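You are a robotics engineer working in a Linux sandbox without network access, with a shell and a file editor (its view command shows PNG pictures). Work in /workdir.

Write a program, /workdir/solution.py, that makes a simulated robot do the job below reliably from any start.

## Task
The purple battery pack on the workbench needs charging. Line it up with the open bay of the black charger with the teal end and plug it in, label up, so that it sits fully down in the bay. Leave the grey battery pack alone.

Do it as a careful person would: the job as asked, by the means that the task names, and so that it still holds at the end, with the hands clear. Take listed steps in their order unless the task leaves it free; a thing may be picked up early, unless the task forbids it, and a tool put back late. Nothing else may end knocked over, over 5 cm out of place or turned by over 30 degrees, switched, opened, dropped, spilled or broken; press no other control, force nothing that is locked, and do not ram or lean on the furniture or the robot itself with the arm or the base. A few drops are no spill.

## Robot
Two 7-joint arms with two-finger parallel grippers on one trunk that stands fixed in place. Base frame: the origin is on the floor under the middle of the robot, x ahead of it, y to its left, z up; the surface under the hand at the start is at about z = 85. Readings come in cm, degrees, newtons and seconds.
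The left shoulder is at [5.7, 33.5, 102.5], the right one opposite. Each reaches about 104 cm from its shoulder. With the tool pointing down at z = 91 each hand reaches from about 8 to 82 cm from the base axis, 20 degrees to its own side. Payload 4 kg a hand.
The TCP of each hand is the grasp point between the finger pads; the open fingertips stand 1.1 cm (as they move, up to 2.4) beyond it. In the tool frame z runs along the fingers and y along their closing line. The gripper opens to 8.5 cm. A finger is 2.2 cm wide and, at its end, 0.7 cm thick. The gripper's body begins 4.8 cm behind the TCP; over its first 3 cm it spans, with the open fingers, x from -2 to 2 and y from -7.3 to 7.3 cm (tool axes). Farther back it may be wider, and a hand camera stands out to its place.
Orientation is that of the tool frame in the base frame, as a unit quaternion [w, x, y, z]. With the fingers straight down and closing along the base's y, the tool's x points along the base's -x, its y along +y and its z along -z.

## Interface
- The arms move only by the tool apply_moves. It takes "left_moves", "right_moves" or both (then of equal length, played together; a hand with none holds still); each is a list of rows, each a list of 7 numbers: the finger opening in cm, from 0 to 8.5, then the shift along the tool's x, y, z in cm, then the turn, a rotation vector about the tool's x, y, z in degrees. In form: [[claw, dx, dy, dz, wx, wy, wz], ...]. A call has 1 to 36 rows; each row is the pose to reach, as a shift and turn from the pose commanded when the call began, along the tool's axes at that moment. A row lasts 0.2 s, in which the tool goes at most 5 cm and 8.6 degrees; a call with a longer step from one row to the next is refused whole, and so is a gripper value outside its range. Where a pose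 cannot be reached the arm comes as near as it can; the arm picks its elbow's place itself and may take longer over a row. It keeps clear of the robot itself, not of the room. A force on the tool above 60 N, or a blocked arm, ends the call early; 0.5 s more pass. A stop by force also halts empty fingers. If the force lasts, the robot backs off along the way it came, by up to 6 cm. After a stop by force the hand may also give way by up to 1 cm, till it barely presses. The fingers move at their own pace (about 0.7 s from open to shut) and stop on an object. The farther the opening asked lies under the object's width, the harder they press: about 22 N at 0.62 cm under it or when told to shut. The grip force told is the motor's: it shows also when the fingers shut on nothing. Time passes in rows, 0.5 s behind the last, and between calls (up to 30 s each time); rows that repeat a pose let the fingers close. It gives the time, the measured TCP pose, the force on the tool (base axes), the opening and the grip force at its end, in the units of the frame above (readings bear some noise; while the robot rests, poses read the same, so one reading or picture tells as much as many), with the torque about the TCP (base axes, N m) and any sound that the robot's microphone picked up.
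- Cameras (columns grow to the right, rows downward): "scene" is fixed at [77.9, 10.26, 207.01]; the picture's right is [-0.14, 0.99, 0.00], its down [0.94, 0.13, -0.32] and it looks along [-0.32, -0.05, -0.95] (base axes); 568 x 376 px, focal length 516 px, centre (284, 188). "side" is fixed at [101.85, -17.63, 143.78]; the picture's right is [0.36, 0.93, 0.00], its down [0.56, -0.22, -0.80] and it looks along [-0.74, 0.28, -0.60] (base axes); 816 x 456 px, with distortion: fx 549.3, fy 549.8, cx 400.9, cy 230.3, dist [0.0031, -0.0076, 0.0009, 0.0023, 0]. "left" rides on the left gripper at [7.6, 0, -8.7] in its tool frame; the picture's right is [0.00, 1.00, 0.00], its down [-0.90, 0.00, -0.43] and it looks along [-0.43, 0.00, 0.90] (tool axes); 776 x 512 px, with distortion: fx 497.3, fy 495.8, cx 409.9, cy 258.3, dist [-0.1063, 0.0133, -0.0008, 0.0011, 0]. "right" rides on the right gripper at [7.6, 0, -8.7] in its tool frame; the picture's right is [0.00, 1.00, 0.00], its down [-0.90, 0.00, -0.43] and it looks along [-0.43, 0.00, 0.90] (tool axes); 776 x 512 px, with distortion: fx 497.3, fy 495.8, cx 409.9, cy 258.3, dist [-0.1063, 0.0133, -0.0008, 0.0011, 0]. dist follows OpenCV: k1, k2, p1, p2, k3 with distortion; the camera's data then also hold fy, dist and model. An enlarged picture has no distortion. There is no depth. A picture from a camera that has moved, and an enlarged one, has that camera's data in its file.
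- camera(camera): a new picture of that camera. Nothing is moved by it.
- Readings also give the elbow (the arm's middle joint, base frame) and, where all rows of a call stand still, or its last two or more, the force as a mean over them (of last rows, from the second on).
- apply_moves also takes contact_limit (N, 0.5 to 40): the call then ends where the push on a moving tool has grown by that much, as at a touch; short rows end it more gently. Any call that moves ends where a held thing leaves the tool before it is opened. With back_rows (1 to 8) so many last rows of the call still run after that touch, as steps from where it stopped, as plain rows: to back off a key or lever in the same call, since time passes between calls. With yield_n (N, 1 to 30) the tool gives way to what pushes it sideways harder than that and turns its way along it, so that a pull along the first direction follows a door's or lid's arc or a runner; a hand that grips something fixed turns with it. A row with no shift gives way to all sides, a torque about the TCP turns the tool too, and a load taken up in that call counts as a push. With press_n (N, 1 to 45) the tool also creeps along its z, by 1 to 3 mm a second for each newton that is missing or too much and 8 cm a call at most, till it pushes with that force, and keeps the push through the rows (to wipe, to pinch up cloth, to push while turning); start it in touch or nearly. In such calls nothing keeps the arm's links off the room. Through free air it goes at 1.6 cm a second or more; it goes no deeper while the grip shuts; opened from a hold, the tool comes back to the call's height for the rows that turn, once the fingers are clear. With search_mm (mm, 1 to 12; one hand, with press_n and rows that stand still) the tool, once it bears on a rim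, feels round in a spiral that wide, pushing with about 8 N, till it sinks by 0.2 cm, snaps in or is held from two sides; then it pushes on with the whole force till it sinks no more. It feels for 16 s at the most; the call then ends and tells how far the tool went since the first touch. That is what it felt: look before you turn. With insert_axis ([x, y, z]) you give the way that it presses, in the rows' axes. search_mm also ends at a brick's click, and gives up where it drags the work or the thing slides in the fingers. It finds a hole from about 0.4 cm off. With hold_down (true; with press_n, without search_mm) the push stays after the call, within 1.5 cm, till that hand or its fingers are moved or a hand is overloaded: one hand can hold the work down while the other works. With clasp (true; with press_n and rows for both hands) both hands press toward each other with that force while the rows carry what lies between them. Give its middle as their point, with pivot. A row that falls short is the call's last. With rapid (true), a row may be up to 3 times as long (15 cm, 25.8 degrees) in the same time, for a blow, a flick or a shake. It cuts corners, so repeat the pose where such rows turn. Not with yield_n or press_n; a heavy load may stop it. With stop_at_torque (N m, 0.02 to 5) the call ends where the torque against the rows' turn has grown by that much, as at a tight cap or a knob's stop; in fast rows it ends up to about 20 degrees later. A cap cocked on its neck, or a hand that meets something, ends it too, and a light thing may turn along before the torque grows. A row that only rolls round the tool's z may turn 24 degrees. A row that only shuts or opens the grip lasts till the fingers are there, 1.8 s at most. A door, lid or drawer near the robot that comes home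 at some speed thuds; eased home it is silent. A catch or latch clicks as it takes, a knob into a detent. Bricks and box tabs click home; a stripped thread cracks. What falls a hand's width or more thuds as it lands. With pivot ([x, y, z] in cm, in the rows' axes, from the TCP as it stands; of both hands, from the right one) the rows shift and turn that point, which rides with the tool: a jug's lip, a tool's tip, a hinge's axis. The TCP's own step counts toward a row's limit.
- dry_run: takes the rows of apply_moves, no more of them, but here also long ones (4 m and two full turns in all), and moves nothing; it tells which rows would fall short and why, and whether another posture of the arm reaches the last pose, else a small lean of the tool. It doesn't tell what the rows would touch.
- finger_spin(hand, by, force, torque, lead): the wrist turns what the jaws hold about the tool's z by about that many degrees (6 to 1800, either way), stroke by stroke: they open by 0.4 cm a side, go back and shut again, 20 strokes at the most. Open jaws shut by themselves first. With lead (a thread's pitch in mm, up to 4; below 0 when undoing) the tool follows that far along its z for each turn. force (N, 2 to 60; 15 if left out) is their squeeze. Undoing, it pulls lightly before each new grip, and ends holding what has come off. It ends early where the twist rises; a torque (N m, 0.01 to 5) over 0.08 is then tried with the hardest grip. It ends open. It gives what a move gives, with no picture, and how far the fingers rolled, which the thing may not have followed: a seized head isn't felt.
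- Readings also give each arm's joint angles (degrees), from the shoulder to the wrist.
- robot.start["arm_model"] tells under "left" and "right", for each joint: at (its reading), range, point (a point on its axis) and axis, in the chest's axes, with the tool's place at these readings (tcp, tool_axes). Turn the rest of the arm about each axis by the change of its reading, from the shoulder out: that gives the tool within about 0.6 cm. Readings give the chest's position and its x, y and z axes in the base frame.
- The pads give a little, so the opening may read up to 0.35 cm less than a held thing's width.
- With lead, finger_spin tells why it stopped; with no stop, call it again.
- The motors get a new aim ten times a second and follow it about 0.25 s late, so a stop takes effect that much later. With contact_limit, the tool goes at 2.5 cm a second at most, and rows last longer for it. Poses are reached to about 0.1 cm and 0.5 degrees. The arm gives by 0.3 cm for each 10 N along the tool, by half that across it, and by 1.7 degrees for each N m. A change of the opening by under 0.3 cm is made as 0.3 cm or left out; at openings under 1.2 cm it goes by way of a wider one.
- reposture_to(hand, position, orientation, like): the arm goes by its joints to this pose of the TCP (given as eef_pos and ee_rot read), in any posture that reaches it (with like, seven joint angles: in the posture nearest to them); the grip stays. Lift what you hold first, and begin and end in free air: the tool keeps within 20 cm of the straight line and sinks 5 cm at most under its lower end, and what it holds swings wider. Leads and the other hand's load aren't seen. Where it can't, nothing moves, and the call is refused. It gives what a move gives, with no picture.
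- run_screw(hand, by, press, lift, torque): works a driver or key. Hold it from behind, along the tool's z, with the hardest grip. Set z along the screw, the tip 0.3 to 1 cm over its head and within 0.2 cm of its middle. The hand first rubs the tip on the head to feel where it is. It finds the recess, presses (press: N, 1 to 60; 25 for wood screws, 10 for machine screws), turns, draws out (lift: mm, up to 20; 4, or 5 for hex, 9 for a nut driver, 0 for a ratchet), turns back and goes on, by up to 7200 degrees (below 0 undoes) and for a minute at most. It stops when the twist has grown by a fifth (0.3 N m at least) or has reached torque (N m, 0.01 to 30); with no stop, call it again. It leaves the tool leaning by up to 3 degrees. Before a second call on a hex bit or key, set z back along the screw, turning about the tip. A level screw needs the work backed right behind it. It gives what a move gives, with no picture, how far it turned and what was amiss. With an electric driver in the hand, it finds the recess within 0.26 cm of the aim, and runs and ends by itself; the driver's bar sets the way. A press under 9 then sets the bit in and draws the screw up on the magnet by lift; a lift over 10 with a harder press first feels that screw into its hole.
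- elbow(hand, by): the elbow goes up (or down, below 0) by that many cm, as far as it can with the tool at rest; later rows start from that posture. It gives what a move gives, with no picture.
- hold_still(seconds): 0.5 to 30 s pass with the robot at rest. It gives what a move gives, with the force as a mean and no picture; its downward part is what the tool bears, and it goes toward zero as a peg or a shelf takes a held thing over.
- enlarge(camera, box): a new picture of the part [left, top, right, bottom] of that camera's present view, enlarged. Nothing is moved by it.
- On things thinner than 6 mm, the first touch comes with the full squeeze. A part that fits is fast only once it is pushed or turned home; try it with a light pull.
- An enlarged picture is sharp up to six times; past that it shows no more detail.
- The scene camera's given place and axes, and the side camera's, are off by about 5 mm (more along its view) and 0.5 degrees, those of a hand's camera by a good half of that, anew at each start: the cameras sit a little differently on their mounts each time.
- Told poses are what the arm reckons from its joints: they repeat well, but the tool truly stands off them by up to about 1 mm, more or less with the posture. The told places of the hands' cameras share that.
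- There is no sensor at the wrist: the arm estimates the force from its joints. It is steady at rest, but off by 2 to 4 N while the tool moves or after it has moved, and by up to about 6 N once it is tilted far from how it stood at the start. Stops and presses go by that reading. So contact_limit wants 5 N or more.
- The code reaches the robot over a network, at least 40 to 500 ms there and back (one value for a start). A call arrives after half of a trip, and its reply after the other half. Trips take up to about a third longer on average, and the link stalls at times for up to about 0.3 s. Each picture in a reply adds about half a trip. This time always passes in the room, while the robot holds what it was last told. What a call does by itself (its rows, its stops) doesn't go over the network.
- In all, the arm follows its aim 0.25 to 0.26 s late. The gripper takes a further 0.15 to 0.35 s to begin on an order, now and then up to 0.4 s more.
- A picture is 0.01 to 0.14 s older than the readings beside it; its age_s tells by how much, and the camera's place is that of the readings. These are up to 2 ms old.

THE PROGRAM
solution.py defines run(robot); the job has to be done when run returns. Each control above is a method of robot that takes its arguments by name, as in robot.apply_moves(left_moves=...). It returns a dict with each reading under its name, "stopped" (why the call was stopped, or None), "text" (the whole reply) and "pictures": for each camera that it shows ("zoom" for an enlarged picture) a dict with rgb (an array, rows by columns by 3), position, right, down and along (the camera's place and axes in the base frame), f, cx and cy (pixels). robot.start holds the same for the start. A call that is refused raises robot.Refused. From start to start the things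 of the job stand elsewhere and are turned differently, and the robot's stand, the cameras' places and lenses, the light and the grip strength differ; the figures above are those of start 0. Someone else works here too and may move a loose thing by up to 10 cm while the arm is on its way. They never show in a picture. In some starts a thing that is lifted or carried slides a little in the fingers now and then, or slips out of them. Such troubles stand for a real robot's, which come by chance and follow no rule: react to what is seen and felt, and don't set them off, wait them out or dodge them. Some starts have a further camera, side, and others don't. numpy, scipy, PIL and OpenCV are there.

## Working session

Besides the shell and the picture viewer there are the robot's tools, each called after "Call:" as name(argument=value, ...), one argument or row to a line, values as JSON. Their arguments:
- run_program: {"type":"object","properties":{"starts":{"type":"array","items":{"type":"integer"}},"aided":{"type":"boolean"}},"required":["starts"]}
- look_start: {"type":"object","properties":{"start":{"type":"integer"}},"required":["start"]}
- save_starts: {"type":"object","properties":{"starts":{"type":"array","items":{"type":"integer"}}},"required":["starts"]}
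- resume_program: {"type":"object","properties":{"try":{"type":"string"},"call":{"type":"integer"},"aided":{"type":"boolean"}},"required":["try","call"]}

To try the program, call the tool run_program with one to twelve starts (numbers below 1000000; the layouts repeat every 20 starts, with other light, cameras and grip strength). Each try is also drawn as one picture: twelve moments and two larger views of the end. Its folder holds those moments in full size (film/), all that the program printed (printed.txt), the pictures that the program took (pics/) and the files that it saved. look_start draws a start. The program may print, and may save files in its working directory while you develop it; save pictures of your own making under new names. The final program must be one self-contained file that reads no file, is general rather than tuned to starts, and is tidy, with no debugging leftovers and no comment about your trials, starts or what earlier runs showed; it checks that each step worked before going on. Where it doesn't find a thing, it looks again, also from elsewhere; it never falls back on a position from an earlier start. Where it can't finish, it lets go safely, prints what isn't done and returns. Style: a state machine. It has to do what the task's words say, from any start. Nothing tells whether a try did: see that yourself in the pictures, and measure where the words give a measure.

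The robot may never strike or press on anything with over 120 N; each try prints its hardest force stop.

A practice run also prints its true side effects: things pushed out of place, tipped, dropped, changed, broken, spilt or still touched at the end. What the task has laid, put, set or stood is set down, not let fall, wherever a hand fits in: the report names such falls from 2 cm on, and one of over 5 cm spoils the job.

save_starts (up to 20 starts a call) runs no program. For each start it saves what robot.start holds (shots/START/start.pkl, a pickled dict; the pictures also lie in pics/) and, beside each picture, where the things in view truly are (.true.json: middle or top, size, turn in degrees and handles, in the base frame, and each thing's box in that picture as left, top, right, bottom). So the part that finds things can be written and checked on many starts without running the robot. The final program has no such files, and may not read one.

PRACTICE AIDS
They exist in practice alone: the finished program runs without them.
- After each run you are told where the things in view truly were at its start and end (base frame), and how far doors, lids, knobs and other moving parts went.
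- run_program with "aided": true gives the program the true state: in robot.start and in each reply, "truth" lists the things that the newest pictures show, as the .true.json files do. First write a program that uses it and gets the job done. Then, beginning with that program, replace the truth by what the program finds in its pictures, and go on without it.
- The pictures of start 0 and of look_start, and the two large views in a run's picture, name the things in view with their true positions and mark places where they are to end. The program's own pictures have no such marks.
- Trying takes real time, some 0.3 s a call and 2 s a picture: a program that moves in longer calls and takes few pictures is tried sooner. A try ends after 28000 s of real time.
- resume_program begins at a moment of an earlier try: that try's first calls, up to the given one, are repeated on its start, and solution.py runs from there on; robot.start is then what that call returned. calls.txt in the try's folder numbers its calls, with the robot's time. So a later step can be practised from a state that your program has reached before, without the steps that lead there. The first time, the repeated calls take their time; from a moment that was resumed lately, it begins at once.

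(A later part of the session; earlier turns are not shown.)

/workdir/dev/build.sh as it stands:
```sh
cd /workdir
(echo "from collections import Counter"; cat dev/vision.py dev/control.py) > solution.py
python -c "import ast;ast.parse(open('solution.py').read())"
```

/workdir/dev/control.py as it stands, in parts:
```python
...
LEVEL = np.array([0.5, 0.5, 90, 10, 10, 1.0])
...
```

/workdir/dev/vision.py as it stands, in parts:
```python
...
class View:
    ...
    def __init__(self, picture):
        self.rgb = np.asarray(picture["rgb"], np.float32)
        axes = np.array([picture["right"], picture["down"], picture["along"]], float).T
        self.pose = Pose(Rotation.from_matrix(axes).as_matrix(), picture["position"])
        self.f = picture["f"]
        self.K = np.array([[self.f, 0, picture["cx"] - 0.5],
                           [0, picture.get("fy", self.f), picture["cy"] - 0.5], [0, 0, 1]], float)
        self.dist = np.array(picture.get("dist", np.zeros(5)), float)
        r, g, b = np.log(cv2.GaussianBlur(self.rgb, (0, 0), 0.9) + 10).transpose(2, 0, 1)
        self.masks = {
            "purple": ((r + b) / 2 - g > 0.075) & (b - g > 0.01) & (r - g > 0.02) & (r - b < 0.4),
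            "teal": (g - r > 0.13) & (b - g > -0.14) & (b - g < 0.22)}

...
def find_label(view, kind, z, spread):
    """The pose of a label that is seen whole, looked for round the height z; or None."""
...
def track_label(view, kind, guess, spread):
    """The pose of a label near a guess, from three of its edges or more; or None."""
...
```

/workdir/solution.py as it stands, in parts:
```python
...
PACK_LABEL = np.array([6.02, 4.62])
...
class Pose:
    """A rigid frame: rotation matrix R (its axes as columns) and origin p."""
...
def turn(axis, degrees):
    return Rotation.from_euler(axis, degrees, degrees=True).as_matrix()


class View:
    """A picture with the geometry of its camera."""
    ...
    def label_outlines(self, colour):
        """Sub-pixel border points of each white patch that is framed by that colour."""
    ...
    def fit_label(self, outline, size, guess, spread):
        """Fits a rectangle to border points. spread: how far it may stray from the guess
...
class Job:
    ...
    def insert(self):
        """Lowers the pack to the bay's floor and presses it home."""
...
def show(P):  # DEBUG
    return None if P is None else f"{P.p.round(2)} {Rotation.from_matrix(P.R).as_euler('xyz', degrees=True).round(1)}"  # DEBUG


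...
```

View /tmp/m.png

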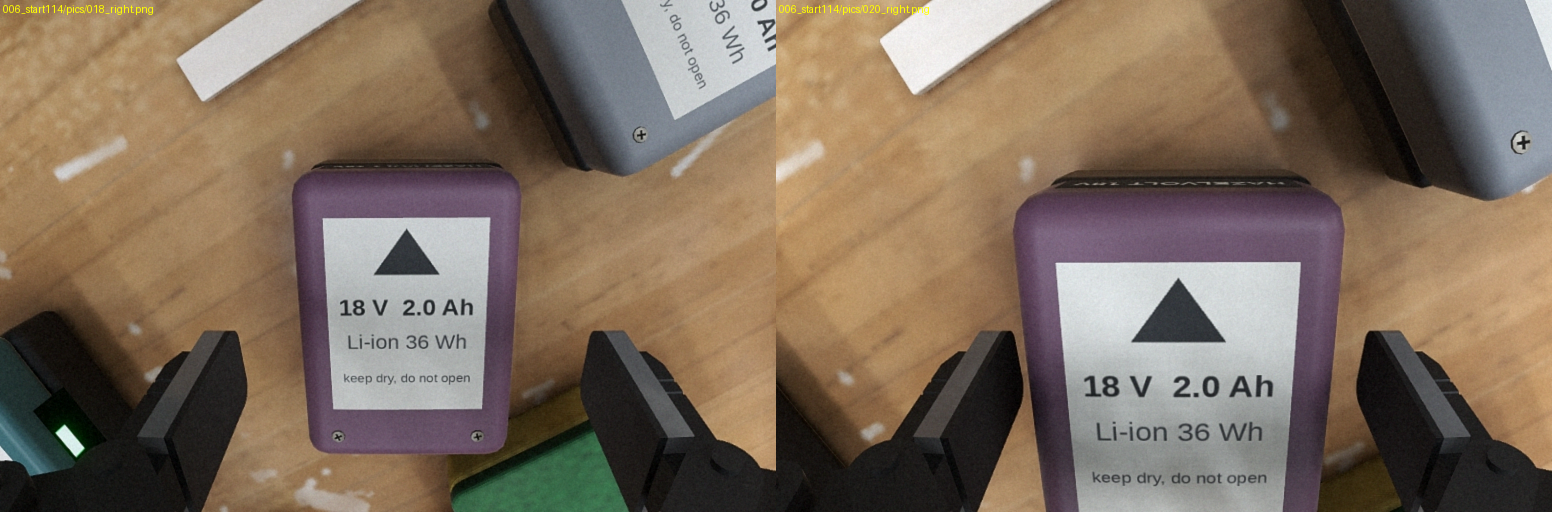

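```bash
cd /workdir && cat > dev/util.py <<'E'
import json, sys, numpy as np
from PIL import Image
sys.path.insert(0,'/workdir')
from solution import *
def load(path):
    d=json.load(open(path.replace('.png','.json')))
    d['rgb']=np.array(Image.open(path).convert('RGB'))
    return d
E
cat > /tmp/t.py <<'E'
import sys; sys.path.insert(0,'/workdir/dev')
from util import *
d=load('runs/006_start114/pics/020_right.png'); print({k:v for k,v in d.items() if k!='rgb'})
v=View(d)
g=Pose(turn('z',60.3),[71.45,-8.7,90.25])
img=d['rgb'].copy()
img[v.masks['purple']]=(img[v.masks['purple']]*0.5+[120,0,0]).astype(np.uint8)
for o in v.label_outlines('purple'):
    print(len(o))
    for p in o: cv2.circle(img,tuple(int(x) for x in p),1,(0,255,0),-1)
    f=v.fit_label(o,PACK_LABEL,g,np.array([3,3,10,2,2,1.]))
    print(f and (show(f[0]),f[1]))
Image.fromarray(img).save('/tmp/m.png')
E
python /tmp/t.py
```

```text
{'position': [74.45, -3.97, 99.16], 'right': [0.8665, -0.4992, -0.0055], 'down': [-0.4793, -0.8349, 0.2705], 'along': [-0.1397, -0.2317, -0.9627], 'f': 497.3, 'cx': 409.9, 'cy': 258.3, 'fy': 495.8, 'dist': [-0.1063, 0.0133, -0.0008, 0.0011, 0], 'model': 'radial', 'age_s': 0.032}
```

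View /tmp/m.png

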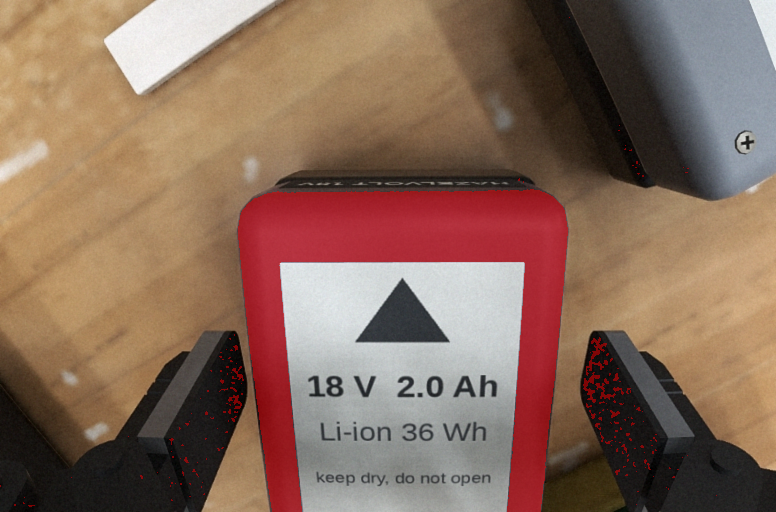

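```bash
cd /workdir && cat > /tmp/t.py <<'E'
import sys; sys.path.insert(0,'/workdir/dev')
from util import *
d=load('runs/006_start114/pics/020_right.png')
self=View(d); colour='purple'
mask = self.masks[colour].astype(np.uint8)
key = np.ascontiguousarray(self.rgb[..., 1])
smooth = cv2.GaussianBlur(key, (0, 0), 0.7)
count, parts, stats, _ = cv2.connectedComponentsWithStats(cv2.dilate(mask, np.ones((7, 7), np.uint8)))
for i in range(1,count):
    if stats[i,4]<200: continue
    part = (parts == i) & (mask > 0)
    hull = np.zeros_like(mask)
    cv2.fillConvexPoly(hull, cv2.convexHull(cv2.findNonZero(part.astype(np.uint8))), 1)
    rest = smooth[(hull > 0) & ~part]
    dark, light = np.median(smooth[part]), np.percentile(rest, 90)
    print(stats[i],dark,light)
    if stats[i,4]>20000:
        white = ((smooth > 0.5 * (dark + light)) & (hull > 0)).astype(np.uint8)
        Image.fromarray(white*255).save('/tmp/m.png')
E
python /tmp/t.py
```

```text
[629 158  18  22 250] 7.439906 11.182872
[  235   175   336   337 46134] 74.03077 218.3999
[ 216  331   31   94 1938] 8.31686 16.250118
[ 580  334   80  146 5429] 14.197645 22.402521
[166 435  42  63 702] 23.00266 27.176416
[166 474  19  16 200] 20.218182 23.85705
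```

View /tmp/m.png

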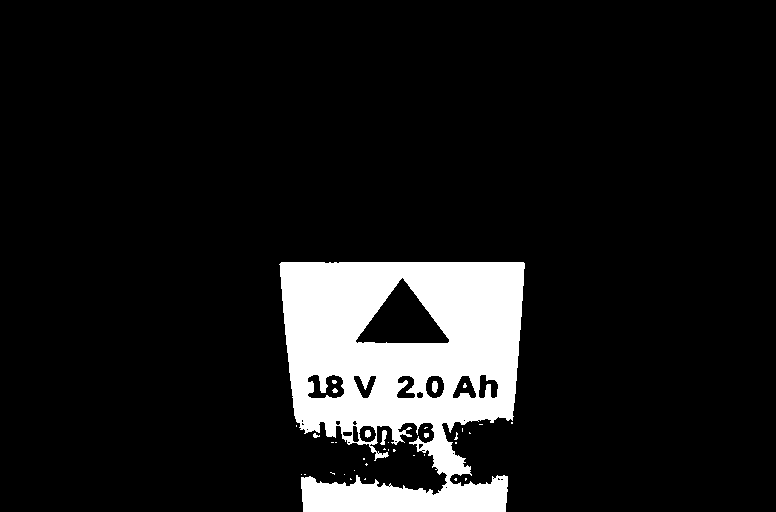

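```bash
cd /workdir && python - <<'E'
s=open('dev/vision.py').read()
s=s.replace('''            white = ((smooth > 0.5 * (dark + light)) & (hull > 0)).astype(np.uint8)
''','''            level = (smooth - dark) / (light - dark)
            white = (((level > 0.5) | ((level > 0.1) & ~part)) & (hull > 0)).astype(np.uint8)
            if stats[i, cv2.CC_STAT_AREA] > 5000:
                white = cv2.morphologyEx(white, cv2.MORPH_OPEN, np.ones((3, 3), np.uint8))
''')
s=s.replace('''& (r - b < 0.4),''','''& (r - b < 0.4) & (r + b > 7.4),''')
s=s.replace('''(b - g < 0.22)}''','''(b - g < 0.22) & (g + b > 7.4)}''')
open('dev/vision.py','w').write(s)
E
sh dev/build.sh
cat > dev/regress.py <<'E'
import sys,glob; sys.path.insert(0,'/workdir/dev')
from util import *
from multiprocessing import Pool
def one(p):
    v=View(load(p)); out=[]
    for kind in ('pack','charger'):
        l=find_label(v,kind,90.4,LEVEL)
        out.append(l)
    t=json.load(open(p.replace('.png','.true.json')))
    return p,out,t
if __name__=='__main__':
    ps=sorted(glob.glob('shots/*/pics/*scene.png')+glob.glob('shots/*/pics/*side.png'))
    for p,out,t in Pool(4).map(one,ps):
        print(p,[show(o) for o in out])
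E
python dev/regress.py | cut -c1-150; python - <<'E'
import sys; sys.path.insert(0,'/workdir/dev')
from util import *
v=View(load('runs/006_start114/pics/020_right.png'))
print(show(track_label(v,'pack',Pose(turn('z',60.3),[71.45,-8.7,90.25]),np.array([3,3,10,2,2,1.]))))
E
```

```text
shots/0/pics/000_scene.png ['[63.44  0.35 90.68] [ -0.   -0.  -86.1]', '[55.07  2.93 90.62] [-0.  0. -0.]']
shots/0/pics/000_side.png ['[64.2  -0.26 90.63] [ -0.   -0.  -86.6]', '[55.87  2.42 90.71] [-0.   0.1 -0.7]']
shots/1/pics/000_scene.png ['[66.42 -1.32 90.44] [ -0.    0.  -91.7]', '[54.75 -3.2  90.41] [0. 0. 0.]']
shots/1/pics/000_side.png ['[68.25 -1.16 90.83] [ -0.   -0.1 -91.3]', '[56.5  -3.14 90.82] [-0.   0.  -0.1]']
shots/10/pics/000_scene.png ['[61.39 -4.96 90.57] [ -0.  -0. -52.]', '[50.51 -3.86 90.4 ] [0.  0.  0.5]']
shots/10/pics/000_side.png ['[61.07 -4.02 90.87] [ -0.1   0.1 -52.4]', '[49.92 -2.77 90.65] [0.  0.1 0.1]']
shots/11/pics/000_scene.png ['[65.97 -1.91 90.37] [  0.   -0.  103.7]', '[55.12 -3.8  90.39] [ 0.  0. -0.]']
shots/11/pics/000_side.png ['[66.63 -1.26 90.37] [ -0.    0.  104.1]', '[55.71 -3.09 90.42] [-0.  -0.  -0.2]']
shots/12/pics/000_scene.png ['[65.59 -4.82 90.73] [  -0.    -0.  -137.6]', '[55.23 -3.78 90.63] [0.  0.  0.1]']
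shots/12/pics/000_side.png ['[65.72 -3.79 90.72] [  -0.   -0. -138.]', '[55.26 -2.69 90.67] [-0.   0.1 -0.4]']
shots/13/pics/000_scene.png ['[63.62 -0.96 90.44] [ 0.  -0.  85.9]', '[54.86 -3.04 90.48] [ 0.   0.  -0.1]']
shots/13/pics/000_side.png ['[64.06 -1.09 90.62] [ 0.  -0.  85.9]', '[55.28 -3.14 90.65] [ 0.   0.  -0.1]']
shots/14/pics/000_scene.png ['[70.73 -8.04 90.57] [ 0.  -0.  60.3]', '[54.66 -7.36 90.84] [ 0.   0.  -0.9]']
shots/14/pics/000_side.png ['[71.35 -9.29 90.42] [ 0.   0.  60.8]', '[55.49 -8.8  90.6 ] [-0.   0.1  0.4]']
shots/15/pics/000_scene.png ['[65.67 -8.08 90.76] [ -0.   -0.  -81.1]', '[55.46 -7.74 90.68] [-0.   0.   0.3]']
shots/15/pics/000_side.png ['[65.91 -7.74 90.27] [ -0.    0.  -81.3]', '[55.84 -7.32 90.4 ] [0.  0.  0.3]']
shots/16/pics/000_scene.png ['[50.68  8.6  91.57] [0.  0.  4.2]', '[54.77 -2.79 91.5 ] [-0.   0.   0.2]']
shots/16/pics/000_side.png ['[51.36  8.6  90.46] [-0.  -0.   4.3]', '[55.37 -2.73 90.47] [ 0.   0.  -0.2]']
shots/17/pics/000_scene.png ['[66.45  0.81 90.86] [-0.  -0.  42.6]', '[55.57  1.57 90.96] [ 0.  -0.  -0.1]']
shots/17/pics/000_side.png ['[65.92  1.35 90.3 ] [ 0.   0.  42.8]', '[55.2   2.14 90.54] [ 0.   0.1 -0.1]']
shots/18/pics/000_scene.png ['[61.96 -0.85 90.6 ] [  -0.     0.  -166.7]', '[50.29 -0.98 90.7 ] [-0.   0.   0.8]']
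shots/18/pics/000_side.png ['[61.01 -3.28 90.74] [-1.000e-01 -0.000e+00 -1.671e+02]', '[49.38 -3.32 90.81] [0.  0.  0.4]']
shots/19/pics/000_scene.png ['[67.61 -0.85 90.89] [-0.  -0.  37.8]', '[55.16 -3.57 90.97] [ 0.  -0.   0.4]']
shots/19/pics/000_side.png ['[67.78 -0.2  90.66] [ 0.   0.  37.2]', '[55.24 -2.89 90.68] [-0.   0.   0.1]']
shots/2/pics/000_scene.png ['[66.72 -1.15 90.81] [ 0.  -0.   7.8]', '[56.1  -3.74 90.65] [0.  0.  0.4]']
shots/2/pics/000_side.png ['[66.27 -0.15 90.84] [-0.   0.1  7.8]', '[55.64 -2.71 90.93] [-0.   0.1 -0.1]']
shots/3/pics/000_scene.png ['[62.55  1.05 90.64] [ -0.   0. -53.]', '[49.6   1.86 90.49] [-0.   0.   0.4]']
shots/3/pics/000_side.png ['[63.58  1.46 90.79] [  0.    0.1 -52.8]', '[50.67  2.17 91.04] [0.1 0.  0.3]']
shots/4/pics/000_scene.png ['[67.47 -5.63 90.5 ] [ -0.   -0.  -55.5]', '[54.68 -6.96 90.61] [0.  0.  0.1]']
shots/4/pics/000_side.png ['[68.49 -6.85 90.76] [ -0.    0.  -56.1]', '[55.62 -8.16 90.82] [ 0.   0.  -0.3]']
shots/5/pics/000_scene.png ['[66.68 -0.38 91.06] [  -0.    -0.  -119.8]', '[55.61 -2.66 90.85] [-0.   0.   0.7]']
shots/5/pics/000_side.png ['[66.79 -1.22 90.61] [  -0.    -0.  -120.2]', '[55.73 -3.36 90.54] [ 0.   0.1 -0.2]']
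shots/6/pics/000_scene.png ['[61.06  8.75 91.41] [  -0.    -0.  -179.7]', '[55.15 -2.26 91.41] [ 0.   0.  -0.1]']
shots/6/pics/000_side.png ['[61.3   8.12 90.4 ] [  -0.    -0.  -179.4]', '[55.5  -2.82 90.54] [0.  0.1 0. ]']
shots/7/pics/000_scene.png ['[62.83 -0.42 90.49] [  -0.     0.  -152.4]', '[50.9   2.03 90.68] [0.  0.  0.2]']
shots/7/pics/000_side.png ['[62.49 -0.25 90.65] [  -0.    -0.  -152.7]', '[50.37  2.27 90.71] [-0.   0.1  0.2]']
shots/8/pics/000_scene.png ['[63.24 -3.25 91.13] [0.  0.  3.4]', '[50.48 -3.33 91.12] [ 0.   0.  -0.1]']
shots/8/pics/000_side.png ['[63.27 -2.9  91.14] [0.  0.2 3.5]', '[50.41 -3.   91.16] [0.  0.2 0.1]']
shots/9/pics/000_scene.png ['[64.18 -3.27 90.63] [ -0.    0.  178.3]', '[54.84 -3.36 90.61] [ 0.   0.  -0.2]']
shots/9/pics/000_side.png ['[64.05 -3.53 90.62] [-1.00e-01 -0.00e+00  1.78e+02]', '[54.75 -3.59 90.73] [ 0.  -0.  -0.2]']
[71.49 -8.73 90.22] [ 0.3 -0.1 60.3]
```

Call:
run_program(
  starts=[114,116,106,101,102,104,105,107,109,111],
)

```text
start 114: the program ran to its end; ended at 61 s after 39 calls; force stops 0; side effects: none; picture: runs/007_start114/film.png
truly, at the start (base frame, cm): purple battery pack middle [71.1, -9.0, 87.7], turned 150.0 degrees; charger bay top [48.0, -8.0, 88.0], turned 90.0 degrees; battery charger plug middle [35.2, 1.0, 97.0], turned 90.0 degrees; disc sander plug middle [35.2, 27.0, 97.0], turned 90.0 degrees; disc sander middle [63.5, 21.6, 97.6], turned 90.0 degrees; disc sander cord middle [40.1, 24.8, 87.2]; sanding disc middle [66.0, 21.0, 99.5], turned to -0.0 degrees (shut 0.0, open 360.0); battery charger cord middle [38.2, -1.8, 87.4]; battery charger middle [50.0, -8.0, 87.7], turned 90.0 degrees; oil jug middle [51.0, -28.0, 90.5], turned -180.0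 degrees; new deal batten middle [40.0, -37.0, 86.7], turned 90.0 degrees; beeswax block middle [58.0, -20.0, 86.1], turned 90.0 degrees; stirring stick middle [76.0, 1.5, 85.2], turned 90.0 degrees; oil pot middle [54.0, -43.0, 87.5], turned 90.0 degrees; hand brush middle [65.5, -35.0, 88.9], turned 90.0 degrees
truly, at the end (base frame, cm): purple battery pack middle [48.2, -8.0, 90.8], turned 90.0 degrees; charger bay top [48.1, -8.0, 88.0], turned 90.0 degrees; disc sander plug middle [35.2, 27.0, 97.0], turned 90.0 degrees; new deal batten middle [40.0, -37.0, 86.7], turned 90.0 degrees; oil jug middle [51.0, -28.0, 90.5], turned -180.0 degrees; disc sander cord middle [40.1, 24.8, 87.2]; disc sander middle [63.5, 21.6, 97.6], turned 90.0 degrees; sanding disc middle [66.0, 21.0, 99.5], turned to -0.0 degrees (shut 0.0, open 360.0); oil pot middle [54.0, -43.0, 87.5], turned 90.0 degrees; battery charger plug middle [35.2, 1.0, 97.0], turned 90.0 degrees; hand brush middle [65.5, -35.0, 88.9], turned 90.0 degrees; beeswax block middle [58.0, -20.0, 86.1], turned 90.0 degrees; battery charger middle [50.0, -8.0, 87.7], turned 90.0 degrees
truly, parts that move: sanding disc turns from 0 (shut) to 360 (open) degrees: -0 at the start, -0 to -0 on the way, -0 at the end; moisture meter key slides from 0 (shut) to 2 (open) mm: -0 at the start, -0 to -0 on the way, -0 at the end
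The purple pack sits fully down in the charger, label up, its arrow to the teal end.

start 116: the program ran to its end; ended at 53 s after 37 calls; force stops 0; side effects: none; picture: runs/007_start116/film.png
truly, at the start (base frame, cm): purple battery pack middle [50.8, 8.3, 87.7], turned 94.0 degrees; charger bay top [48.0, -3.0, 88.0], turned 90.0 degrees; battery charger plug middle [35.2, 6.0, 97.0], turned 90.0 degrees; disc sander plug middle [35.2, 32.0, 97.0], turned 90.0 degrees; oil jug middle [51.0, -23.0, 90.5], turned -180.0 degrees; battery charger middle [50.0, -3.0, 87.7], turned 90.0 degrees; disc sander middle [63.5, 26.6, 97.6], turned 90.0 degrees; beeswax block middle [58.0, -15.0, 86.1], turned 90.0 degrees; disc sander cord middle [40.1, 29.8, 87.2]; battery charger cord middle [38.2, 3.2, 87.4]; sanding disc middle [66.0, 26.0, 99.5], turned to -0.0 degrees (shut 0.0, open 360.0); new deal batten middle [40.0, -32.0, 86.7], turned 90.0 degrees; hand brush middle [65.5, -30.0, 88.9], turned 90.0 degrees; oil pot middle [54.0, -38.0, 87.5], turned 90.0 degrees; scouring sponge middle [73.0, -15.0, 86.6]; paint brush middle [74.0, -31.0, 85.8], turned 90.0 degrees
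truly, at the end (base frame, cm): purple battery pack middle [48.1, -3.1, 90.8], turned 90.0 degrees; charger bay top [48.1, -3.1, 88.0], turned 90.0 degrees; disc sander plug middle [35.2, 32.0, 97.0], turned 90.0 degrees; disc sander cord middle [40.1, 29.8, 87.2]; new deal batten middle [40.0, -32.0, 86.7], turned 90.0 degrees; oil jug middle [51.0, -23.0, 90.5], turned -180.0 degrees; disc sander middle [63.5, 26.6, 97.6], turned 90.0 degrees; battery charger plug middle [35.2, 6.0, 97.0], turned 90.0 degrees; sanding disc middle [66.0, 26.0, 99.5], turned to -0.0 degrees (shut 0.0, open 360.0); oil pot middle [54.0, -38.0, 87.5], turned 90.0 degrees; hand brush middle [65.5, -30.0, 88.9], turned 90.0 degrees
truly, parts that move: sanding disc turns from 0 (shut) to 360 (open) degrees: -0 at the start, -0 to -0 on the way, -0 at the end
The purple pack sits fully down in the charger, label up, its arrow to the teal end.

start 106: the program ran to its end; ended at 262 s after 110 calls; force stops 0; side effects: none; picture: runs/007_start106/film.png
truly, at the start (base frame, cm): purple battery pack middle [61.5, 8.0, 87.7], turned -89.0 degrees; charger bay top [48.0, -3.0, 88.0], turned 90.0 degrees; disc sander plug middle [35.2, 32.0, 97.0], turned 90.0 degrees; battery charger plug middle [35.2, 6.0, 97.0], turned 90.0 degrees; oil jug middle [51.0, -23.0, 90.5], turned -180.0 degrees; disc sander middle [63.5, 26.6, 97.6], turned 90.0 degrees; disc sander cord middle [40.1, 29.8, 87.2]; new deal batten middle [40.0, -32.0, 86.7], turned 90.0 degrees; sanding disc middle [66.0, 26.0, 99.5], turned to -0.0 degrees (shut 0.0, open 360.0); battery charger middle [50.0, -3.0, 87.7], turned 90.0 degrees; beeswax block middle [58.0, -15.0, 86.1],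 turned 90.0 degrees; battery charger cord middle [38.2, 3.2, 87.4]; hand brush middle [65.5, -30.0, 88.9], turned 90.0 degrees; oil pot middle [54.0, -38.0, 87.5], turned 90.0 degrees; scouring sponge middle [73.0, -15.0, 86.6]; paint brush middle [74.0, -31.0, 85.8], turned 90.0 degrees
truly, at the end (base frame, cm): purple battery pack middle [48.0, -3.2, 90.8], turned 90.0 degrees; charger bay top [48.1, -3.0, 88.0], turned 90.0 degrees; disc sander plug middle [35.2, 32.0, 97.0], turned 90.0 degrees; disc sander cord middle [40.1, 29.8, 87.2]; new deal batten middle [40.0, -32.0, 86.7], turned 90.0 degrees; oil jug middle [51.0, -23.0, 90.5], turned -180.0 degrees; disc sander middle [63.5, 26.6, 97.6], turned 90.0 degrees; battery charger plug middle [35.2, 6.0, 97.0], turned 90.0 degrees; sanding disc middle [66.0, 26.0, 99.5], turned to -0.0 degrees (shut 0.0, open 360.0); oil pot middle [54.0, -38.0, 87.5], turned 90.0 degrees; hand brush middle [65.5, -30.0, 88.9], turned 90.0 degrees; beeswax block middle [58.0, -15.0, 86.1], turned 90.0 degrees
truly, parts that move: sanding disc turns from 0 (shut) to 360 (open) degrees: -0 at the start, -0 to -0 on the way, -0 at the end
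The purple pack sits fully down in the charger, label up, its arrow to the teal end.

start 101: the program ran to its end; ended at 99 s after 48 calls; force stops 0; side effects: none; picture: runs/007_start101/film.png
truly, at the start (base frame, cm): purple battery pack middle [67.0, -0.7, 87.7], turned -1.0 degrees; charger bay top [48.0, -3.0, 88.0], turned 90.0 degrees; battery charger plug middle [35.2, 6.0, 97.0], turned 90.0 degrees; oil jug middle [51.0, -23.0, 90.5], turned -180.0 degrees; new deal batten middle [40.0, -32.0, 86.7], turned 90.0 degrees; disc sander plug middle [35.2, 32.0, 97.0], turned 90.0 degrees; beeswax block middle [58.0, -15.0, 86.1], turned 90.0 degrees; battery charger middle [50.0, -3.0, 87.7], turned 90.0 degrees; battery charger cord middle [38.2, 3.2, 87.4]; hand brush middle [65.5, -30.0, 88.9], turned 90.0 degrees; oil pot middle [54.0, -38.0, 87.5], turned 90.0 degrees; disc sander cord middle [40.1, 29.8, 87.2]; disc sander middle [63.5, 26.6, 97.6], turned 90.0 degrees; sanding disc middle [66.0, 26.0, 99.5], turned to -0.0 degrees (shut 0.0, open 360.0); scouring sponge middle [73.0, -15.0, 86.6]; paint brush middle [74.0, -31.0, 85.8], turned 90.0 degrees
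truly, at the end (base frame, cm): purple battery pack middle [48.1, -3.0, 90.8], turned 90.0 degrees; charger bay top [48.1, -3.0, 88.0], turned 90.0 degrees; disc sander plug middle [35.2, 32.0, 97.0], turned 90.0 degrees; disc sander cord middle [40.1, 29.8, 87.2]; new deal batten middle [40.0, -32.0, 86.7], turned 90.0 degrees; oil jug middle [51.0, -23.0, 90.5], turned -180.0 degrees; disc sander middle [63.5, 26.6, 97.6], turned 90.0 degrees; battery charger plug middle [35.2, 6.0, 97.0], turned 90.0 degrees; sanding disc middle [66.0, 26.0, 99.5], turned to -0.0 degrees (shut 0.0, open 360.0); oil pot middle [54.0, -38.0, 87.5], turned 90.0 degrees; hand brush middle [65.5, -30.0, 88.9], turned 90.0 degrees
truly, parts that move: sanding disc turns from 0 (shut) to 360 (open) degrees: -0 at the start, -0 to -0 on the way, -0 at the end; moisture meter key slides from 0 (shut) to 2 (open) mm: -0 at the start, -0 to -0 on the way, -0 at the end
The purple pack sits fully down in the charger, label up, its arrow to the teal end.

start 102: the program ran to its end; ended at 78 s after 51 calls; force stops 0; side effects: none; picture: runs/007_start102/film.png
truly, at the start (base frame, cm): purple battery pack middle [65.5, -0.5, 87.7], turned 98.0 degrees; charger bay top [48.0, -3.0, 88.0], turned 90.0 degrees; disc sander plug middle [35.2, 32.0, 97.0], turned 90.0 degrees; battery charger plug middle [35.2, 6.0, 97.0], turned 90.0 degrees; oil jug middle [51.0, -23.0, 90.5], turned -180.0 degrees; disc sander middle [63.5, 26.6, 97.6], turned 90.0 degrees; new deal batten middle [40.0, -32.0, 86.7], turned 90.0 degrees; sanding disc middle [66.0, 26.0, 99.5], turned to -0.0 degrees (shut 0.0, open 360.0); disc sander cord middle [40.1, 29.8, 87.2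]; beeswax block middle [58.0, -15.0, 86.1], turned 90.0 degrees; battery charger cord middle [38.2, 3.2, 87.4]; battery charger middle [50.0, -3.0, 87.7], turned 90.0 degrees; hand brush middle [65.5, -30.0, 88.9], turned 90.0 degrees; oil pot middle [54.0, -38.0, 87.5], turned 90.0 degrees; scouring sponge middle [73.0, -15.0, 86.6]; paint brush middle [74.0, -31.0, 85.8], turned 90.0 degrees
truly, at the end (base frame, cm): purple battery pack middle [48.1, -3.0, 90.8], turned 90.0 degrees; charger bay top [48.0, -3.0, 88.0], turned 90.0 degrees; disc sander plug middle [35.2, 32.0, 97.0], turned 90.0 degrees; disc sander cord middle [40.1, 29.8, 87.2]; new deal batten middle [40.0, -32.0, 86.7], turned 90.0 degrees; oil jug middle [51.0, -23.0, 90.5], turned -180.0 degrees; disc sander middle [63.5, 26.6, 97.6], turned 90.0 degrees; battery charger plug middle [35.2, 6.0, 97.0], turned 90.0 degrees; sanding disc middle [66.0, 26.0, 99.5], turned to -0.0 degrees (shut 0.0, open 360.0); oil pot middle [54.0, -38.0, 87.5], turned 90.0 degrees; hand brush middle [65.5, -30.0, 88.9], turned 90.0 degrees; beeswax block middle [58.0, -15.0, 86.1], turned 90.0 degrees
truly, parts that move: sanding disc turns from 0 (shut) to 360 (open) degrees: -0 at the start, -0 to -0 on the way, -0 at the end
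The purple pack sits fully down in the charger, label up, its arrow to the teal end.

start 104: the program ran to its end; ended at 59 s after 38 calls; force stops 0; side effects: none; picture: runs/007_start104/film.png
truly, at the start (base frame, cm): purple battery pack middle [67.9, -6.3, 87.7], turned 34.0 degrees; charger bay top [48.1, -8.0, 88.0], turned 90.0 degrees; battery charger plug middle [35.2, 1.0, 97.0], turned 90.0 degrees; oil jug middle [51.0, -28.0, 90.5], turned -180.0 degrees; disc sander plug middle [35.2, 27.0, 97.0], turned 90.0 degrees; new deal batten middle [40.0, -37.0, 86.7], turned 90.0 degrees; oil pot middle [54.0, -43.0, 87.5], turned 90.0 degrees; hand brush middle [65.5, -34.9, 88.9], turned 90.0 degrees; beeswax block middle [58.0, -20.0, 86.1], turned 90.0 degrees; battery charger cord middle [38.2, -1.7, 87.4]; disc sander cord middle [40.0, 24.8, 87.2]; disc sander middle [63.5, 21.7, 97.6], turned 90.0 degrees; battery charger middle [50.0, -8.0, 87.7], turned 90.0 degrees; sanding disc middle [66.0, 21.0, 99.5], turned to -0.0 degrees (shut 0.0, open 360.0); paint brush middle [74.0, -36.0, 85.8], turned 90.0 degrees; scouring sponge middle [73.0, -20.0, 86.6]
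truly, at the end (base frame, cm): purple battery pack middle [48.2, -8.0, 90.8], turned 90.0 degrees; charger bay top [48.1, -8.0, 88.0], turned 90.0 degrees; disc sander plug middle [35.2, 27.0, 97.0], turned 90.0 degrees; new deal batten middle [40.0, -37.0, 86.7], turned 90.0 degrees; oil jug middle [51.0, -28.0, 90.5], turned -180.0 degrees; disc sander cord middle [40.0, 24.8, 87.2]; disc sander middle [63.5, 21.7, 97.6], turned 90.0 degrees; sanding disc middle [66.0, 21.0, 99.5], turned to -0.0 degrees (shut 0.0, open 360.0); oil pot middle [54.0, -43.0, 87.5], turned 90.0 degrees; battery charger plug middle [35.2, 1.0, 97.0], turned 90.0 degrees; hand brush middle [65.5, -34.9, 88.9], turned 90.0 degrees; beeswax block middle [58.0, -20.0, 86.1], turned 90.0 degrees; battery charger middle [50.0, -8.0, 87.7], turned 90.0 degrees
truly, parts that move: sanding disc turns from 0 (shut) to 360 (open) degrees: -0 at the start, -0 to -0 on the way, -0 at the end; moisture meter key slides from 0 (shut) to 2 (open) mm: -0 at the start, -0 to -0 on the way, -0 at the end
The purple pack sits fully down in the charger, label up, its arrow to the teal end.

start 105: the program ran to its end; ended at 62 s after 38 calls; force stops 0; side effects: none; picture: runs/007_start105/film.png
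truly, at the start (base frame, cm): purple battery pack middle [66.5, -0.5, 87.7], turned -30.0 degrees; charger bay top [48.1, -3.0, 88.0], turned 90.0 degrees; battery charger plug middle [35.2, 6.0, 97.0], turned 90.0 degrees; disc sander plug middle [35.2, 32.0, 97.0], turned 90.0 degrees; oil jug middle [51.0, -23.0, 90.5], turned -180.0 degrees; disc sander middle [63.5, 26.7, 97.6], turned 90.0 degrees; disc sander cord middle [40.0, 29.8, 87.2]; sanding disc middle [65.9, 26.0, 99.5], turned to -0.0 degrees (shut 0.0, open 360.0); battery charger cord middle [38.2, 3.3, 87.4]; battery charger middle [50.0, -3.0, 87.7], turned 90.0 degrees; new deal batten middle [40.0, -32.0, 86.7], turned 90.0 degrees; beeswax block middle [58.0, -15.0, 86.1], turned 90.0 degrees; hand brush middle [65.5, -29.9, 88.9], turned 90.0 degrees; oil pot middle [54.0, -38.0, 87.5], turned 90.0 degrees; scouring sponge middle [73.0, -15.0, 86.6]; paint brush middle [74.0, -31.0, 85.8], turned 90.0 degrees
truly, at the end (base frame, cm): purple battery pack middle [48.1, -2.9, 90.8], turned 90.0 degrees; charger bay top [48.1, -3.0, 88.0], turned 90.0 degrees; disc sander plug middle [35.2, 32.0, 97.0], turned 90.0 degrees; disc sander cord middle [40.0, 29.8, 87.2]; new deal batten middle [40.0, -32.0, 86.7], turned 90.0 degrees; oil jug middle [51.0, -23.0, 90.5], turned -180.0 degrees; disc sander middle [63.5, 26.7, 97.6], turned 90.0 degrees; battery charger plug middle [35.2, 6.0, 97.0], turned 90.0 degrees; sanding disc middle [65.9, 26.0, 99.5], turned to -0.0 degrees (shut 0.0, open 360.0); oil pot middle [54.0, -38.0, 87.5], turned 90.0 degrees; hand brush middle [65.5, -29.9, 88.9], turned 90.0 degrees; beeswax block middle [58.0, -15.0, 86.1], turned 90.0 degrees
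truly, parts that move: sanding disc turns from 0 (shut) to 360 (open) degrees: -0 at the start, -0 to -0 on the way, -0 at the end; moisture meter key slides from 0 (shut) to 2 (open) mm: -0 at the start, -0 to -0 on the way, -0 at the end
The purple pack sits fully down in the charger, label up, its arrow to the teal end.

start 107: the program ran to its end; ended at 325 s after 190 calls; force stops 0; side effects: none; picture: runs/007_start107/film.png
truly, at the start (base frame, cm): purple battery pack middle [62.7, -0.4, 87.7], turned -63.0 degrees; charger bay top [43.0, 2.0, 88.0], turned 90.0 degrees; oil jug middle [46.0, -18.0, 90.5], turned -180.0 degrees; battery charger plug middle [30.2, 11.0, 97.0], turned 90.0 degrees; disc sander plug middle [30.2, 37.0, 97.0], turned 90.0 degrees; sanding disc middle [60.9, 31.0, 99.5], turned to -0.0 degrees (shut 0.0, open 360.0); disc sander middle [58.5, 31.7, 97.6], turned 90.0 degrees; new deal batten middle [35.0, -27.0, 86.7], turned 90.0 degrees; hand brush middle [60.5, -24.9, 88.9], turned 90.0 degrees; beeswax block middle [53.0, -10.0, 86.1], turned 90.0 degrees; oil pot middle [49.0, -33.0, 87.5], turned 90.0 degrees; disc sander cord middle [35.0, 34.8, 87.2]; battery charger middle [45.0, 2.0, 87.7], turned 90.0 degrees; battery charger cord middle [33.2, 8.3, 87.4]; scouring sponge middle [68.0, -10.0, 86.6]; paint brush middle [69.0, -26.0, 85.8], turned 90.0 degrees
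truly, at the end (base frame, cm): purple battery pack middle [43.0, 2.0, 90.8], turned 90.0 degrees; charger bay top [43.1, 2.0, 88.0], turned 90.0 degrees; disc sander plug middle [30.2, 37.0, 97.0], turned 90.0 degrees; disc sander middle [58.5, 31.7, 97.6], turned 90.0 degrees; sanding disc middle [60.9, 31.0, 99.5], turned to -0.0 degrees (shut 0.0, open 360.0); battery charger plug middle [30.2, 11.0, 97.0], turned 90.0 degrees; disc sander cord middle [35.0, 34.8, 87.2]; new deal batten middle [35.0, -27.0, 86.7], turned 90.0 degrees; oil jug middle [46.0, -18.0, 90.5], turned -180.0 degrees; oil pot middle [49.0, -33.0, 87.5], turned 90.0 degrees; hand brush middle [60.5, -24.9, 88.9], turned 90.0 degrees; rough pine board middle [45.0, -55.0, 85.9], turned 90.0 degrees; battery charger cord middle [33.2, 8.3, 87.4]
truly, parts that move: sanding disc turns from 0 (shut) to 360 (open) degrees: -0 at the start, -0 to -0 on the way, -0 at the end
The purple pack sits fully down in the charger, label up, its arrow to the teal end.

start 109: the program ran to its end; ended at 64 s after 38 calls; force stops 0; side effects: none; picture: runs/007_start109/film.png
truly, at the start (base frame, cm): purple battery pack middle [65.0, -2.9, 87.7], turned -92.0 degrees; charger bay top [48.1, -3.0, 88.0], turned 90.0 degrees; battery charger plug middle [35.2, 6.0, 97.0], turned 90.0 degrees; oil jug middle [51.0, -23.0, 90.5], turned -180.0 degrees; disc sander plug middle [35.2, 32.0, 97.0], turned 90.0 degrees; new deal batten middle [40.0, -32.0, 86.7], turned 90.0 degrees; battery charger cord middle [38.2, 3.3, 87.4]; battery charger middle [50.0, -3.0, 87.7], turned 90.0 degrees; beeswax block middle [58.0, -15.0, 86.1], turned 90.0 degrees; disc sander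 cord middle [40.0, 29.8, 87.2]; hand brush middle [65.5, -29.9, 88.9], turned 90.0 degrees; oil pot middle [54.0, -38.0, 87.5], turned 90.0 degrees; disc sander middle [63.5, 26.7, 97.6], turned 90.0 degrees; sanding disc middle [65.9, 26.0, 99.5], turned to -0.0 degrees (shut 0.0, open 360.0); scouring sponge middle [73.0, -15.0, 86.6]
truly, at the end (base frame, cm): purple battery pack middle [48.1, -2.9, 90.8], turned 90.0 degrees; charger bay top [48.1, -3.0, 88.0], turned 90.0 degrees; disc sander plug middle [35.2, 32.0, 97.0], turned 90.0 degrees; disc sander cord middle [40.0, 29.8, 87.2]; new deal batten middle [40.0, -32.0, 86.7], turned 90.0 degrees; oil jug middle [51.0, -23.0, 90.5], turned -180.0 degrees; disc sander middle [63.5, 26.7, 97.6], turned 90.0 degrees; battery charger plug middle [35.2, 6.0, 97.0], turned 90.0 degrees; sanding disc middle [65.9, 26.0, 99.5], turned to -0.0 degrees (shut 0.0, open 360.0); oil pot middle [54.0, -38.0, 87.5], turned 90.0 degrees; hand brush middle [65.5, -29.9, 88.9], turned 90.0 degrees
truly, parts that move: sanding disc turns from 0 (shut) to 360 (open) degrees: -0 at the start, -0 to -0 on the way, -0 at the end
The purple pack sits fully down in the charger, label up, its arrow to the teal end.

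start 111: the program ran to its end; ended at 981 s after 393 calls; force stops 0; side effects: pressed on socket rail with the arm or base; picture: runs/007_start111/film.png
truly, at the start (base frame, cm): purple battery pack middle [66.3, -1.5, 87.7], turned -166.0 degrees; charger bay top [48.1, -3.0, 88.0], turned 90.0 degrees; battery charger plug middle [35.2, 6.0, 97.0], turned 90.0 degrees; oil jug middle [51.0, -23.0, 90.5], turned -180.0 degrees; disc sander plug middle [35.2, 32.0, 97.0], turned 90.0 degrees; battery charger cord middle [38.2, 3.3, 87.4]; disc sander middle [63.5, 26.7, 97.6], turned 90.0 degrees; sanding disc middle [65.9, 26.0, 99.5], turned to -0.0 degrees (shut 0.0, open 360.0); new deal batten middle [40.0, -32.0, 86.7], turned 90.0 degrees; battery charger middle [50.0, -3.0, 87.7], turned 90.0 degrees; disc sander cord middle [40.0, 29.8, 87.2]; beeswax block middle [58.0, -15.0, 86.1], turned 90.0 degrees; hand brush middle [65.5, -29.9, 88.9], turned 90.0 degrees; oil pot middle [54.0, -38.0, 87.5], turned 90.0 degrees; scouring sponge middle [73.0, -15.0, 86.6]; stirring stick middle [76.0, 6.5, 85.2], turned 90.0 degrees
truly, at the end (base frame, cm): purple battery pack middle [66.3, -1.8, 87.7], turned -167.0 degrees; charger bay top [48.1, -3.0, 88.0], turned 90.0 degrees; disc sander plug middle [35.2, 32.0, 97.0], turned 90.0 degrees; disc sander cord middle [40.0, 29.8, 87.2]; new deal batten middle [40.0, -32.0, 86.7], turned 90.0 degrees; oil jug middle [51.0, -23.0, 90.5], turned -180.0 degrees; disc sander middle [63.5, 26.7, 97.6], turned 90.0 degrees; battery charger plug middle [35.2, 6.0, 97.0], turned 90.0 degrees; sanding disc middle [65.9, 26.0, 99.5], turned to -0.0 degrees (shut 0.0, open 360.0);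 oil pot middle [54.0, -38.0, 87.5], turned 90.0 degrees; hand brush middle [65.5, -29.9, 88.9], turned 90.0 degrees
truly, parts that move: sanding disc turns from 0 (shut) to 360 (open) degrees: -0 at the start, -0 to -0 on the way, -0 at the end
Not done: the purple pack is not seated in the charger.
```

```bash
cd /workdir && for s in 101 102 106 107 111; do echo "== $s"; grep -E "^State" runs/007_start$s/debug.txt | sed 's/State: //' | tr '\n' ' ' | cut -c1-700; echo; done; cut -c1-200 runs/007_start111/debug.txt | sed -n 6,75p
```

```text
== 101
survey plan sight_charger approach plan sight_charger approach grasp carry align insert release verify finish 

== 102
survey plan sight_charger approach relocate survey plan sight_charger approach grasp carry align insert release verify finish 

== 106
survey plan sight_charger approach grasp carry recover relocate plan approach grasp carry align put_back relocate plan sight_charger approach grasp carry align put_back relocate plan sight_charger approach grasp carry align insert release verify finish 

== 107
survey plan sight_charger approach grasp carry align put_back relocate plan sight_charger approach grasp carry recover relocate plan approach grasp carry align put_back relocate plan sight_charger approach grasp carry recover relocate plan approach grasp carry recover relocate plan approach grasp carry align put_back relocate plan sight_charger approach grasp carry align put_back relocate plan sight_charger approach grasp carry align insert release verify finish 

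== 111
survey plan sight_charger approach grasp carry align put_back relocate plan sight_charger approach grasp carry align put_back relocate plan sight_charger approach grasp carry align put_back relocate plan sight_charger approach grasp carry align put_back relocate plan sight_charger approach grasp carry align put_back relocate plan sight_charger approach grasp carry align put_back relocate plan sight_charger approach grasp carry align put_back relocate plan sight_charger approach grasp carry align put_back relocate plan sight_charger approach grasp carry align put_back relocate plan sight_charger approach grasp carry align put_back relocate plan sight_charger approach grasp carry align put_bac

    pack [66.34 -1.56 90.51] [ -0.   -0.  103.9] charger [55.48 -3.44 90.28] [-0.   0.   0.1]
State: plan
    grip ('right', 0, 0) 1.0
State: sight_charger
    11.6 right [48.54, -3.34, 110.17] 0.3 8.53 [0.7, 0.2, -1.2] [13.2, 36.0, -48.4, 56.1, 26.4, 97.4, 128.4] None []
    13.6 right [56.42, -3.52, 101.68] -0.1 8.53 [0.3, 0.8, -2.2] [12.2, 46.8, -46.9, 52.6, 31.8, 91.1, 132.1] None []
    charger [55.16 -3.04 90.73] [-0.  -0.  -0.1]
State: approach
    19.2 right [52.46, -3.25, 102.16] -128.0 8.53 [0.3, -0.3, -1.3] [23.4, 36.1, -19.0, 62.1, 11.6, 83.3, 11.7] None []
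    24.4 right [48.47, -3.08, 102.54] 103.6 8.53 [0.1, 2.2, -2.3] [39.5, 29.7, 7.8, 70.6, -3.9, 79.7, -108.3] None []
    26.5 right [62.81, -2.1, 96.69] 104.3 8.53 [0.7, 2.0, -1.5] [31.0, 52.5, 8.3, 38.5, -6.5, 89.7, -101.6] None []
    29.3 right [66.48, -1.99, 93.79] 103.8 8.53 [-0.2, 1.5, -1.5] [28.6, 60.3, 8.2, 27.1, -7.5, 92.9, -101.2] None []
    pack [66.27 -0.95 90.38] [  0.2  -0.  103.8]
    31.1 right [66.33, -1.36, 93.72] 103.6 8.53 [-1.0, 0.8, -1.2] [29.5, 60.4, 8.6, 27.0, -7.1, 92.7, -101.9] None []
    pack [66.27 -0.97 90.37] [  0.    0.  103.8]
State: grasp
    34.2 right [66.36, -1.35, 89.09] 103.8 8.53 [0.2, -0.2, -1.3] [29.6, 61.1, 8.3, 34.0, -7.4, 85.3, -101.2] None []
    between [66.25 -0.93 90.39] [1.000e-01 1.000e-01 1.038e+02]
    36.6 right [66.34, -1.36, 89.15] 103.8 6.59 [1.0, -0.2, -1.3] [29.6, 61.0, 8.3, 34.0, -7.4, 85.4, -101.2] None []
State: carry
    held [66.29 -0.92 90.39] [1.000e-01 0.000e+00 1.037e+02] in grip [ 0.02 -0.06  0.04] [ 0.   0.1 -0.1]
    38.9 right [66.42, -1.42, 96.47] 103.8 6.59 [0.4, 0.9, -5.6] [28.6, 62.1, 8.5, 18.1, -7.8, 100.1, -102.2] None []
    held [66.36 -0.99 97.68] [1.000e-01 0.000e+00 1.037e+02] in grip [ 0.02 -0.04  0.01] [-0.1  0.3 -0.1]
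    40.7 right [63.29, -1.35, 96.39] 103.8 6.59 [0.5, -0.2, -5.8] [31.1, 54.0, 8.5, 35.7, -7.0, 90.7, -102.4] None []
    held [63.27 -0.96 97.6 ] [  0.2   0.  103.7] in grip [-0.03 -0.07  0.01] [-0.1  0.2 -0.1]
    46.2 right [55.74, -2.13, 96.46] -128.2 6.59 [1.3, 0.4, -4.7] [23.9, 42.5, -17.4, 60.7, 12.2, 78.2, 12.5] None []
    51.4 right [48.14, -3.06, 96.44] 0.1 6.59 [0.8, 1.7, -5.6] [8.4, 41.0, -50.6, 77.2, 31.3, 76.1, 120.8] None []
State: align
    held None in grip None
    held None in grip None
    54.0 right [48.13, -3.05, 96.47] -0.0 6.59 [0.8, 1.6, -5.6] [8.4, 40.9, -50.6, 77.2, 31.3, 76.1, 120.8] None []
State: put_back
    57.7 right [56.8, -1.83, 96.98] 62.3 6.59 [0.2, 0.4, -4.6] [7.5, 69.4, -97.8, 56.3, 77.6, 107.6, 175.2] stopped in row 10 (right hand): the arm was blocked (upper arm on something outside); the co
    63.8 right [61.56, -1.53, 96.7] -96.6 6.59 [1.3, 1.1, -3.6] [12.7, 63.1, -71.2, 40.1, 58.3, 99.5, 32.5] None ['stops so far: 1']
    70.1 right [66.26, -1.29, 96.55] 104.1 6.59 [-0.4, 0.3, -5.3] [21.9, 66.2, -52.7, 17.0, 48.3, 103.1, -111.6] None ['stops so far: 1']
    74.3 right [66.29, -1.35, 89.15] 104.1 6.59 [0.7, 1.0, -3.5] [16.1, 67.8, -54.4, 32.8, 48.5, 91.3, -118.2] stopped in row 5 (right hand): the force on the tool changed by as much as was asked; the
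    76.5 right [66.29, -1.35, 89.14] 104.1 8.53 [0.5, 1.0, -0.9] [16.1, 67.8, -54.4, 32.8, 48.5, 91.3, -118.2] None ['stops so far: 1']
    78.0 right [66.26, -1.3, 93.65] 104.1 8.53 [0.8, 1.1, 0.5] [18.8, 66.2, -53.4, 25.2, 47.4, 97.6, -114.9] None ['stops so far: 1']
State: relocate
    81.5 right [60.9, -1.89, 100.54] 104.1 8.53 [0.8, 1.6, -0.6] [15.0, 56.7, -57.2, 37.5, 45.0, 99.0, -122.2] None ['stops so far: 1']
    pack [66.26 -0.93 90.36] [-3.00e-01  1.00e-01  1.04e+02]
State: plan
    grip ('right', 0, 0) -0.5
State: sight_charger
    84.0 right [48.54, -2.99, 110.49] 104.1 8.53 [1.0, 0.8, -1.7] [9.7, 40.2, -62.4, 55.0, 35.4, 101.0, -133.3] None ['stops so far: 1']
    89.2 right [48.52, -2.95, 110.44] -128.0 8.53 [0.3, 0.9, -1.2] [7.8, 46.9, -79.8, 54.3, 48.7, 107.5, -12.6] None ['stops so far: 1']
    94.3 right [48.48, -3.08, 110.5] -0.1 8.53 [-0.8, 0.1, -1.4] [6.8, 47.0, -81.2, 55.2, 49.1, 107.0, 114.8] None ['stops so far: 1']
    96.2 right [56.17, -3.12, 101.92] -0.1 8.53 [0.4, 0.5, -1.3] [7.6, 56.5, -76.8, 51.6, 55.9, 101.5, 121.3] None ['stops so far: 1']
    charger [55.3  -3.01 90.46] [-0.   0.1 -0.1]
State: approach
    101.8 right [52.36, -3.09, 102.27] -128.0 8.53 [0.7, 0.7, -1.8] [8.9, 44.2, -55.3, 61.3, 34.8, 89.4, -3.0] None ['stops so far: 1']
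    106.9 right [48.44, -2.96, 102.46] 104.0 8.53 [0.3, 1.4, -1.6] [20.1, 32.7, -27.5, 69.5, 14.6, 81.1, -122.1] None ['stops so far: 1']
    109.1 right [62.74, -1.7, 96.57] 104.1 8.53 [-0.1, 1.3, -1.6] [22.0, 54.7, -23.9, 37.2, 19.2, 90.8, -112.0] None ['stops so far: 1']
    111.9 right [66.43, -1.31, 93.66] 104.1 8.53 [0.1, 2.2, -1.3] [23.4, 62.2, -22.3, 25.7, 19.8, 93.6, -108.7] None ['stops so far: 1']
    pack [66.27 -0.95 90.41] [ -0.2  -0.  104. ]
State: grasp
    115.0 right [66.39, -1.37, 89.23] 104.1 8.53 [0.7, 0.7, -0.5] [22.3, 63.0, -21.9, 32.3, 19.4, 86.9, -109.7] None ['stops so far: 1']
    between [66.28 -0.92 90.41] [  0.    0.  104.1]
    117.6 right [66.37, -1.35, 89.26] 104.2 6.59 [0.2, 0.2, 0.7] [22.3, 63.0, -21.9, 32.3, 19.4, 86.9, -109.7] None ['stops so far: 1']
State: carry
    held [66.32 -0.91 90.42] [0.000e+00 1.000e-01 1.041e+02] in grip [ 0.02 -0.06 -0.04] [-0.3  0.1 -0.1]
    120.0 right [66.34, -1.37, 96.48] 104.1 6.59 [1.6, 0.8, -5.3] [24.9, 63.6, -20.7, 16.7, 18.7, 101.0, -106.7] None ['stops so far: 1']
    held [66.28 -0.9  97.63] [-0.000e+00  1.000e-01  1.041e+02] in grip [ 0.05 -0.05 -0.05] [-0.3  0.1 -0.1]
    121.7 right [63.34, -1.35, 96.55] 104.2 6.59 [0.6, 0.2, -4.7] [22.5, 56.2, -24.2, 34.0, 19.8, 92.4, -111.6] None ['stops so far: 1']
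    held [63.29 -0.92 97.72] [ -0.    0.  104.1] in grip [ 0.01 -0.05 -0.03] [-0.3  0.1 -0.2]
    127.2 right [55.7, -2.07, 96.55] -128.0 6.59 [0.8, 0.3, -6.3] [11.8, 49.3, -49.5, 59.8, 35.9, 84.3, -1.2] None ['stops so far: 1']
    132.3 right [48.1, -3.0, 96.48] -0.1 6.59 [1.3, 1.0, -3.6] [1.2, 54.1, -78.4, 76.7, 52.3, 88.5, 106.3] None ['stops so far: 1']
State: align
    held None in grip None
    held None in grip None
```

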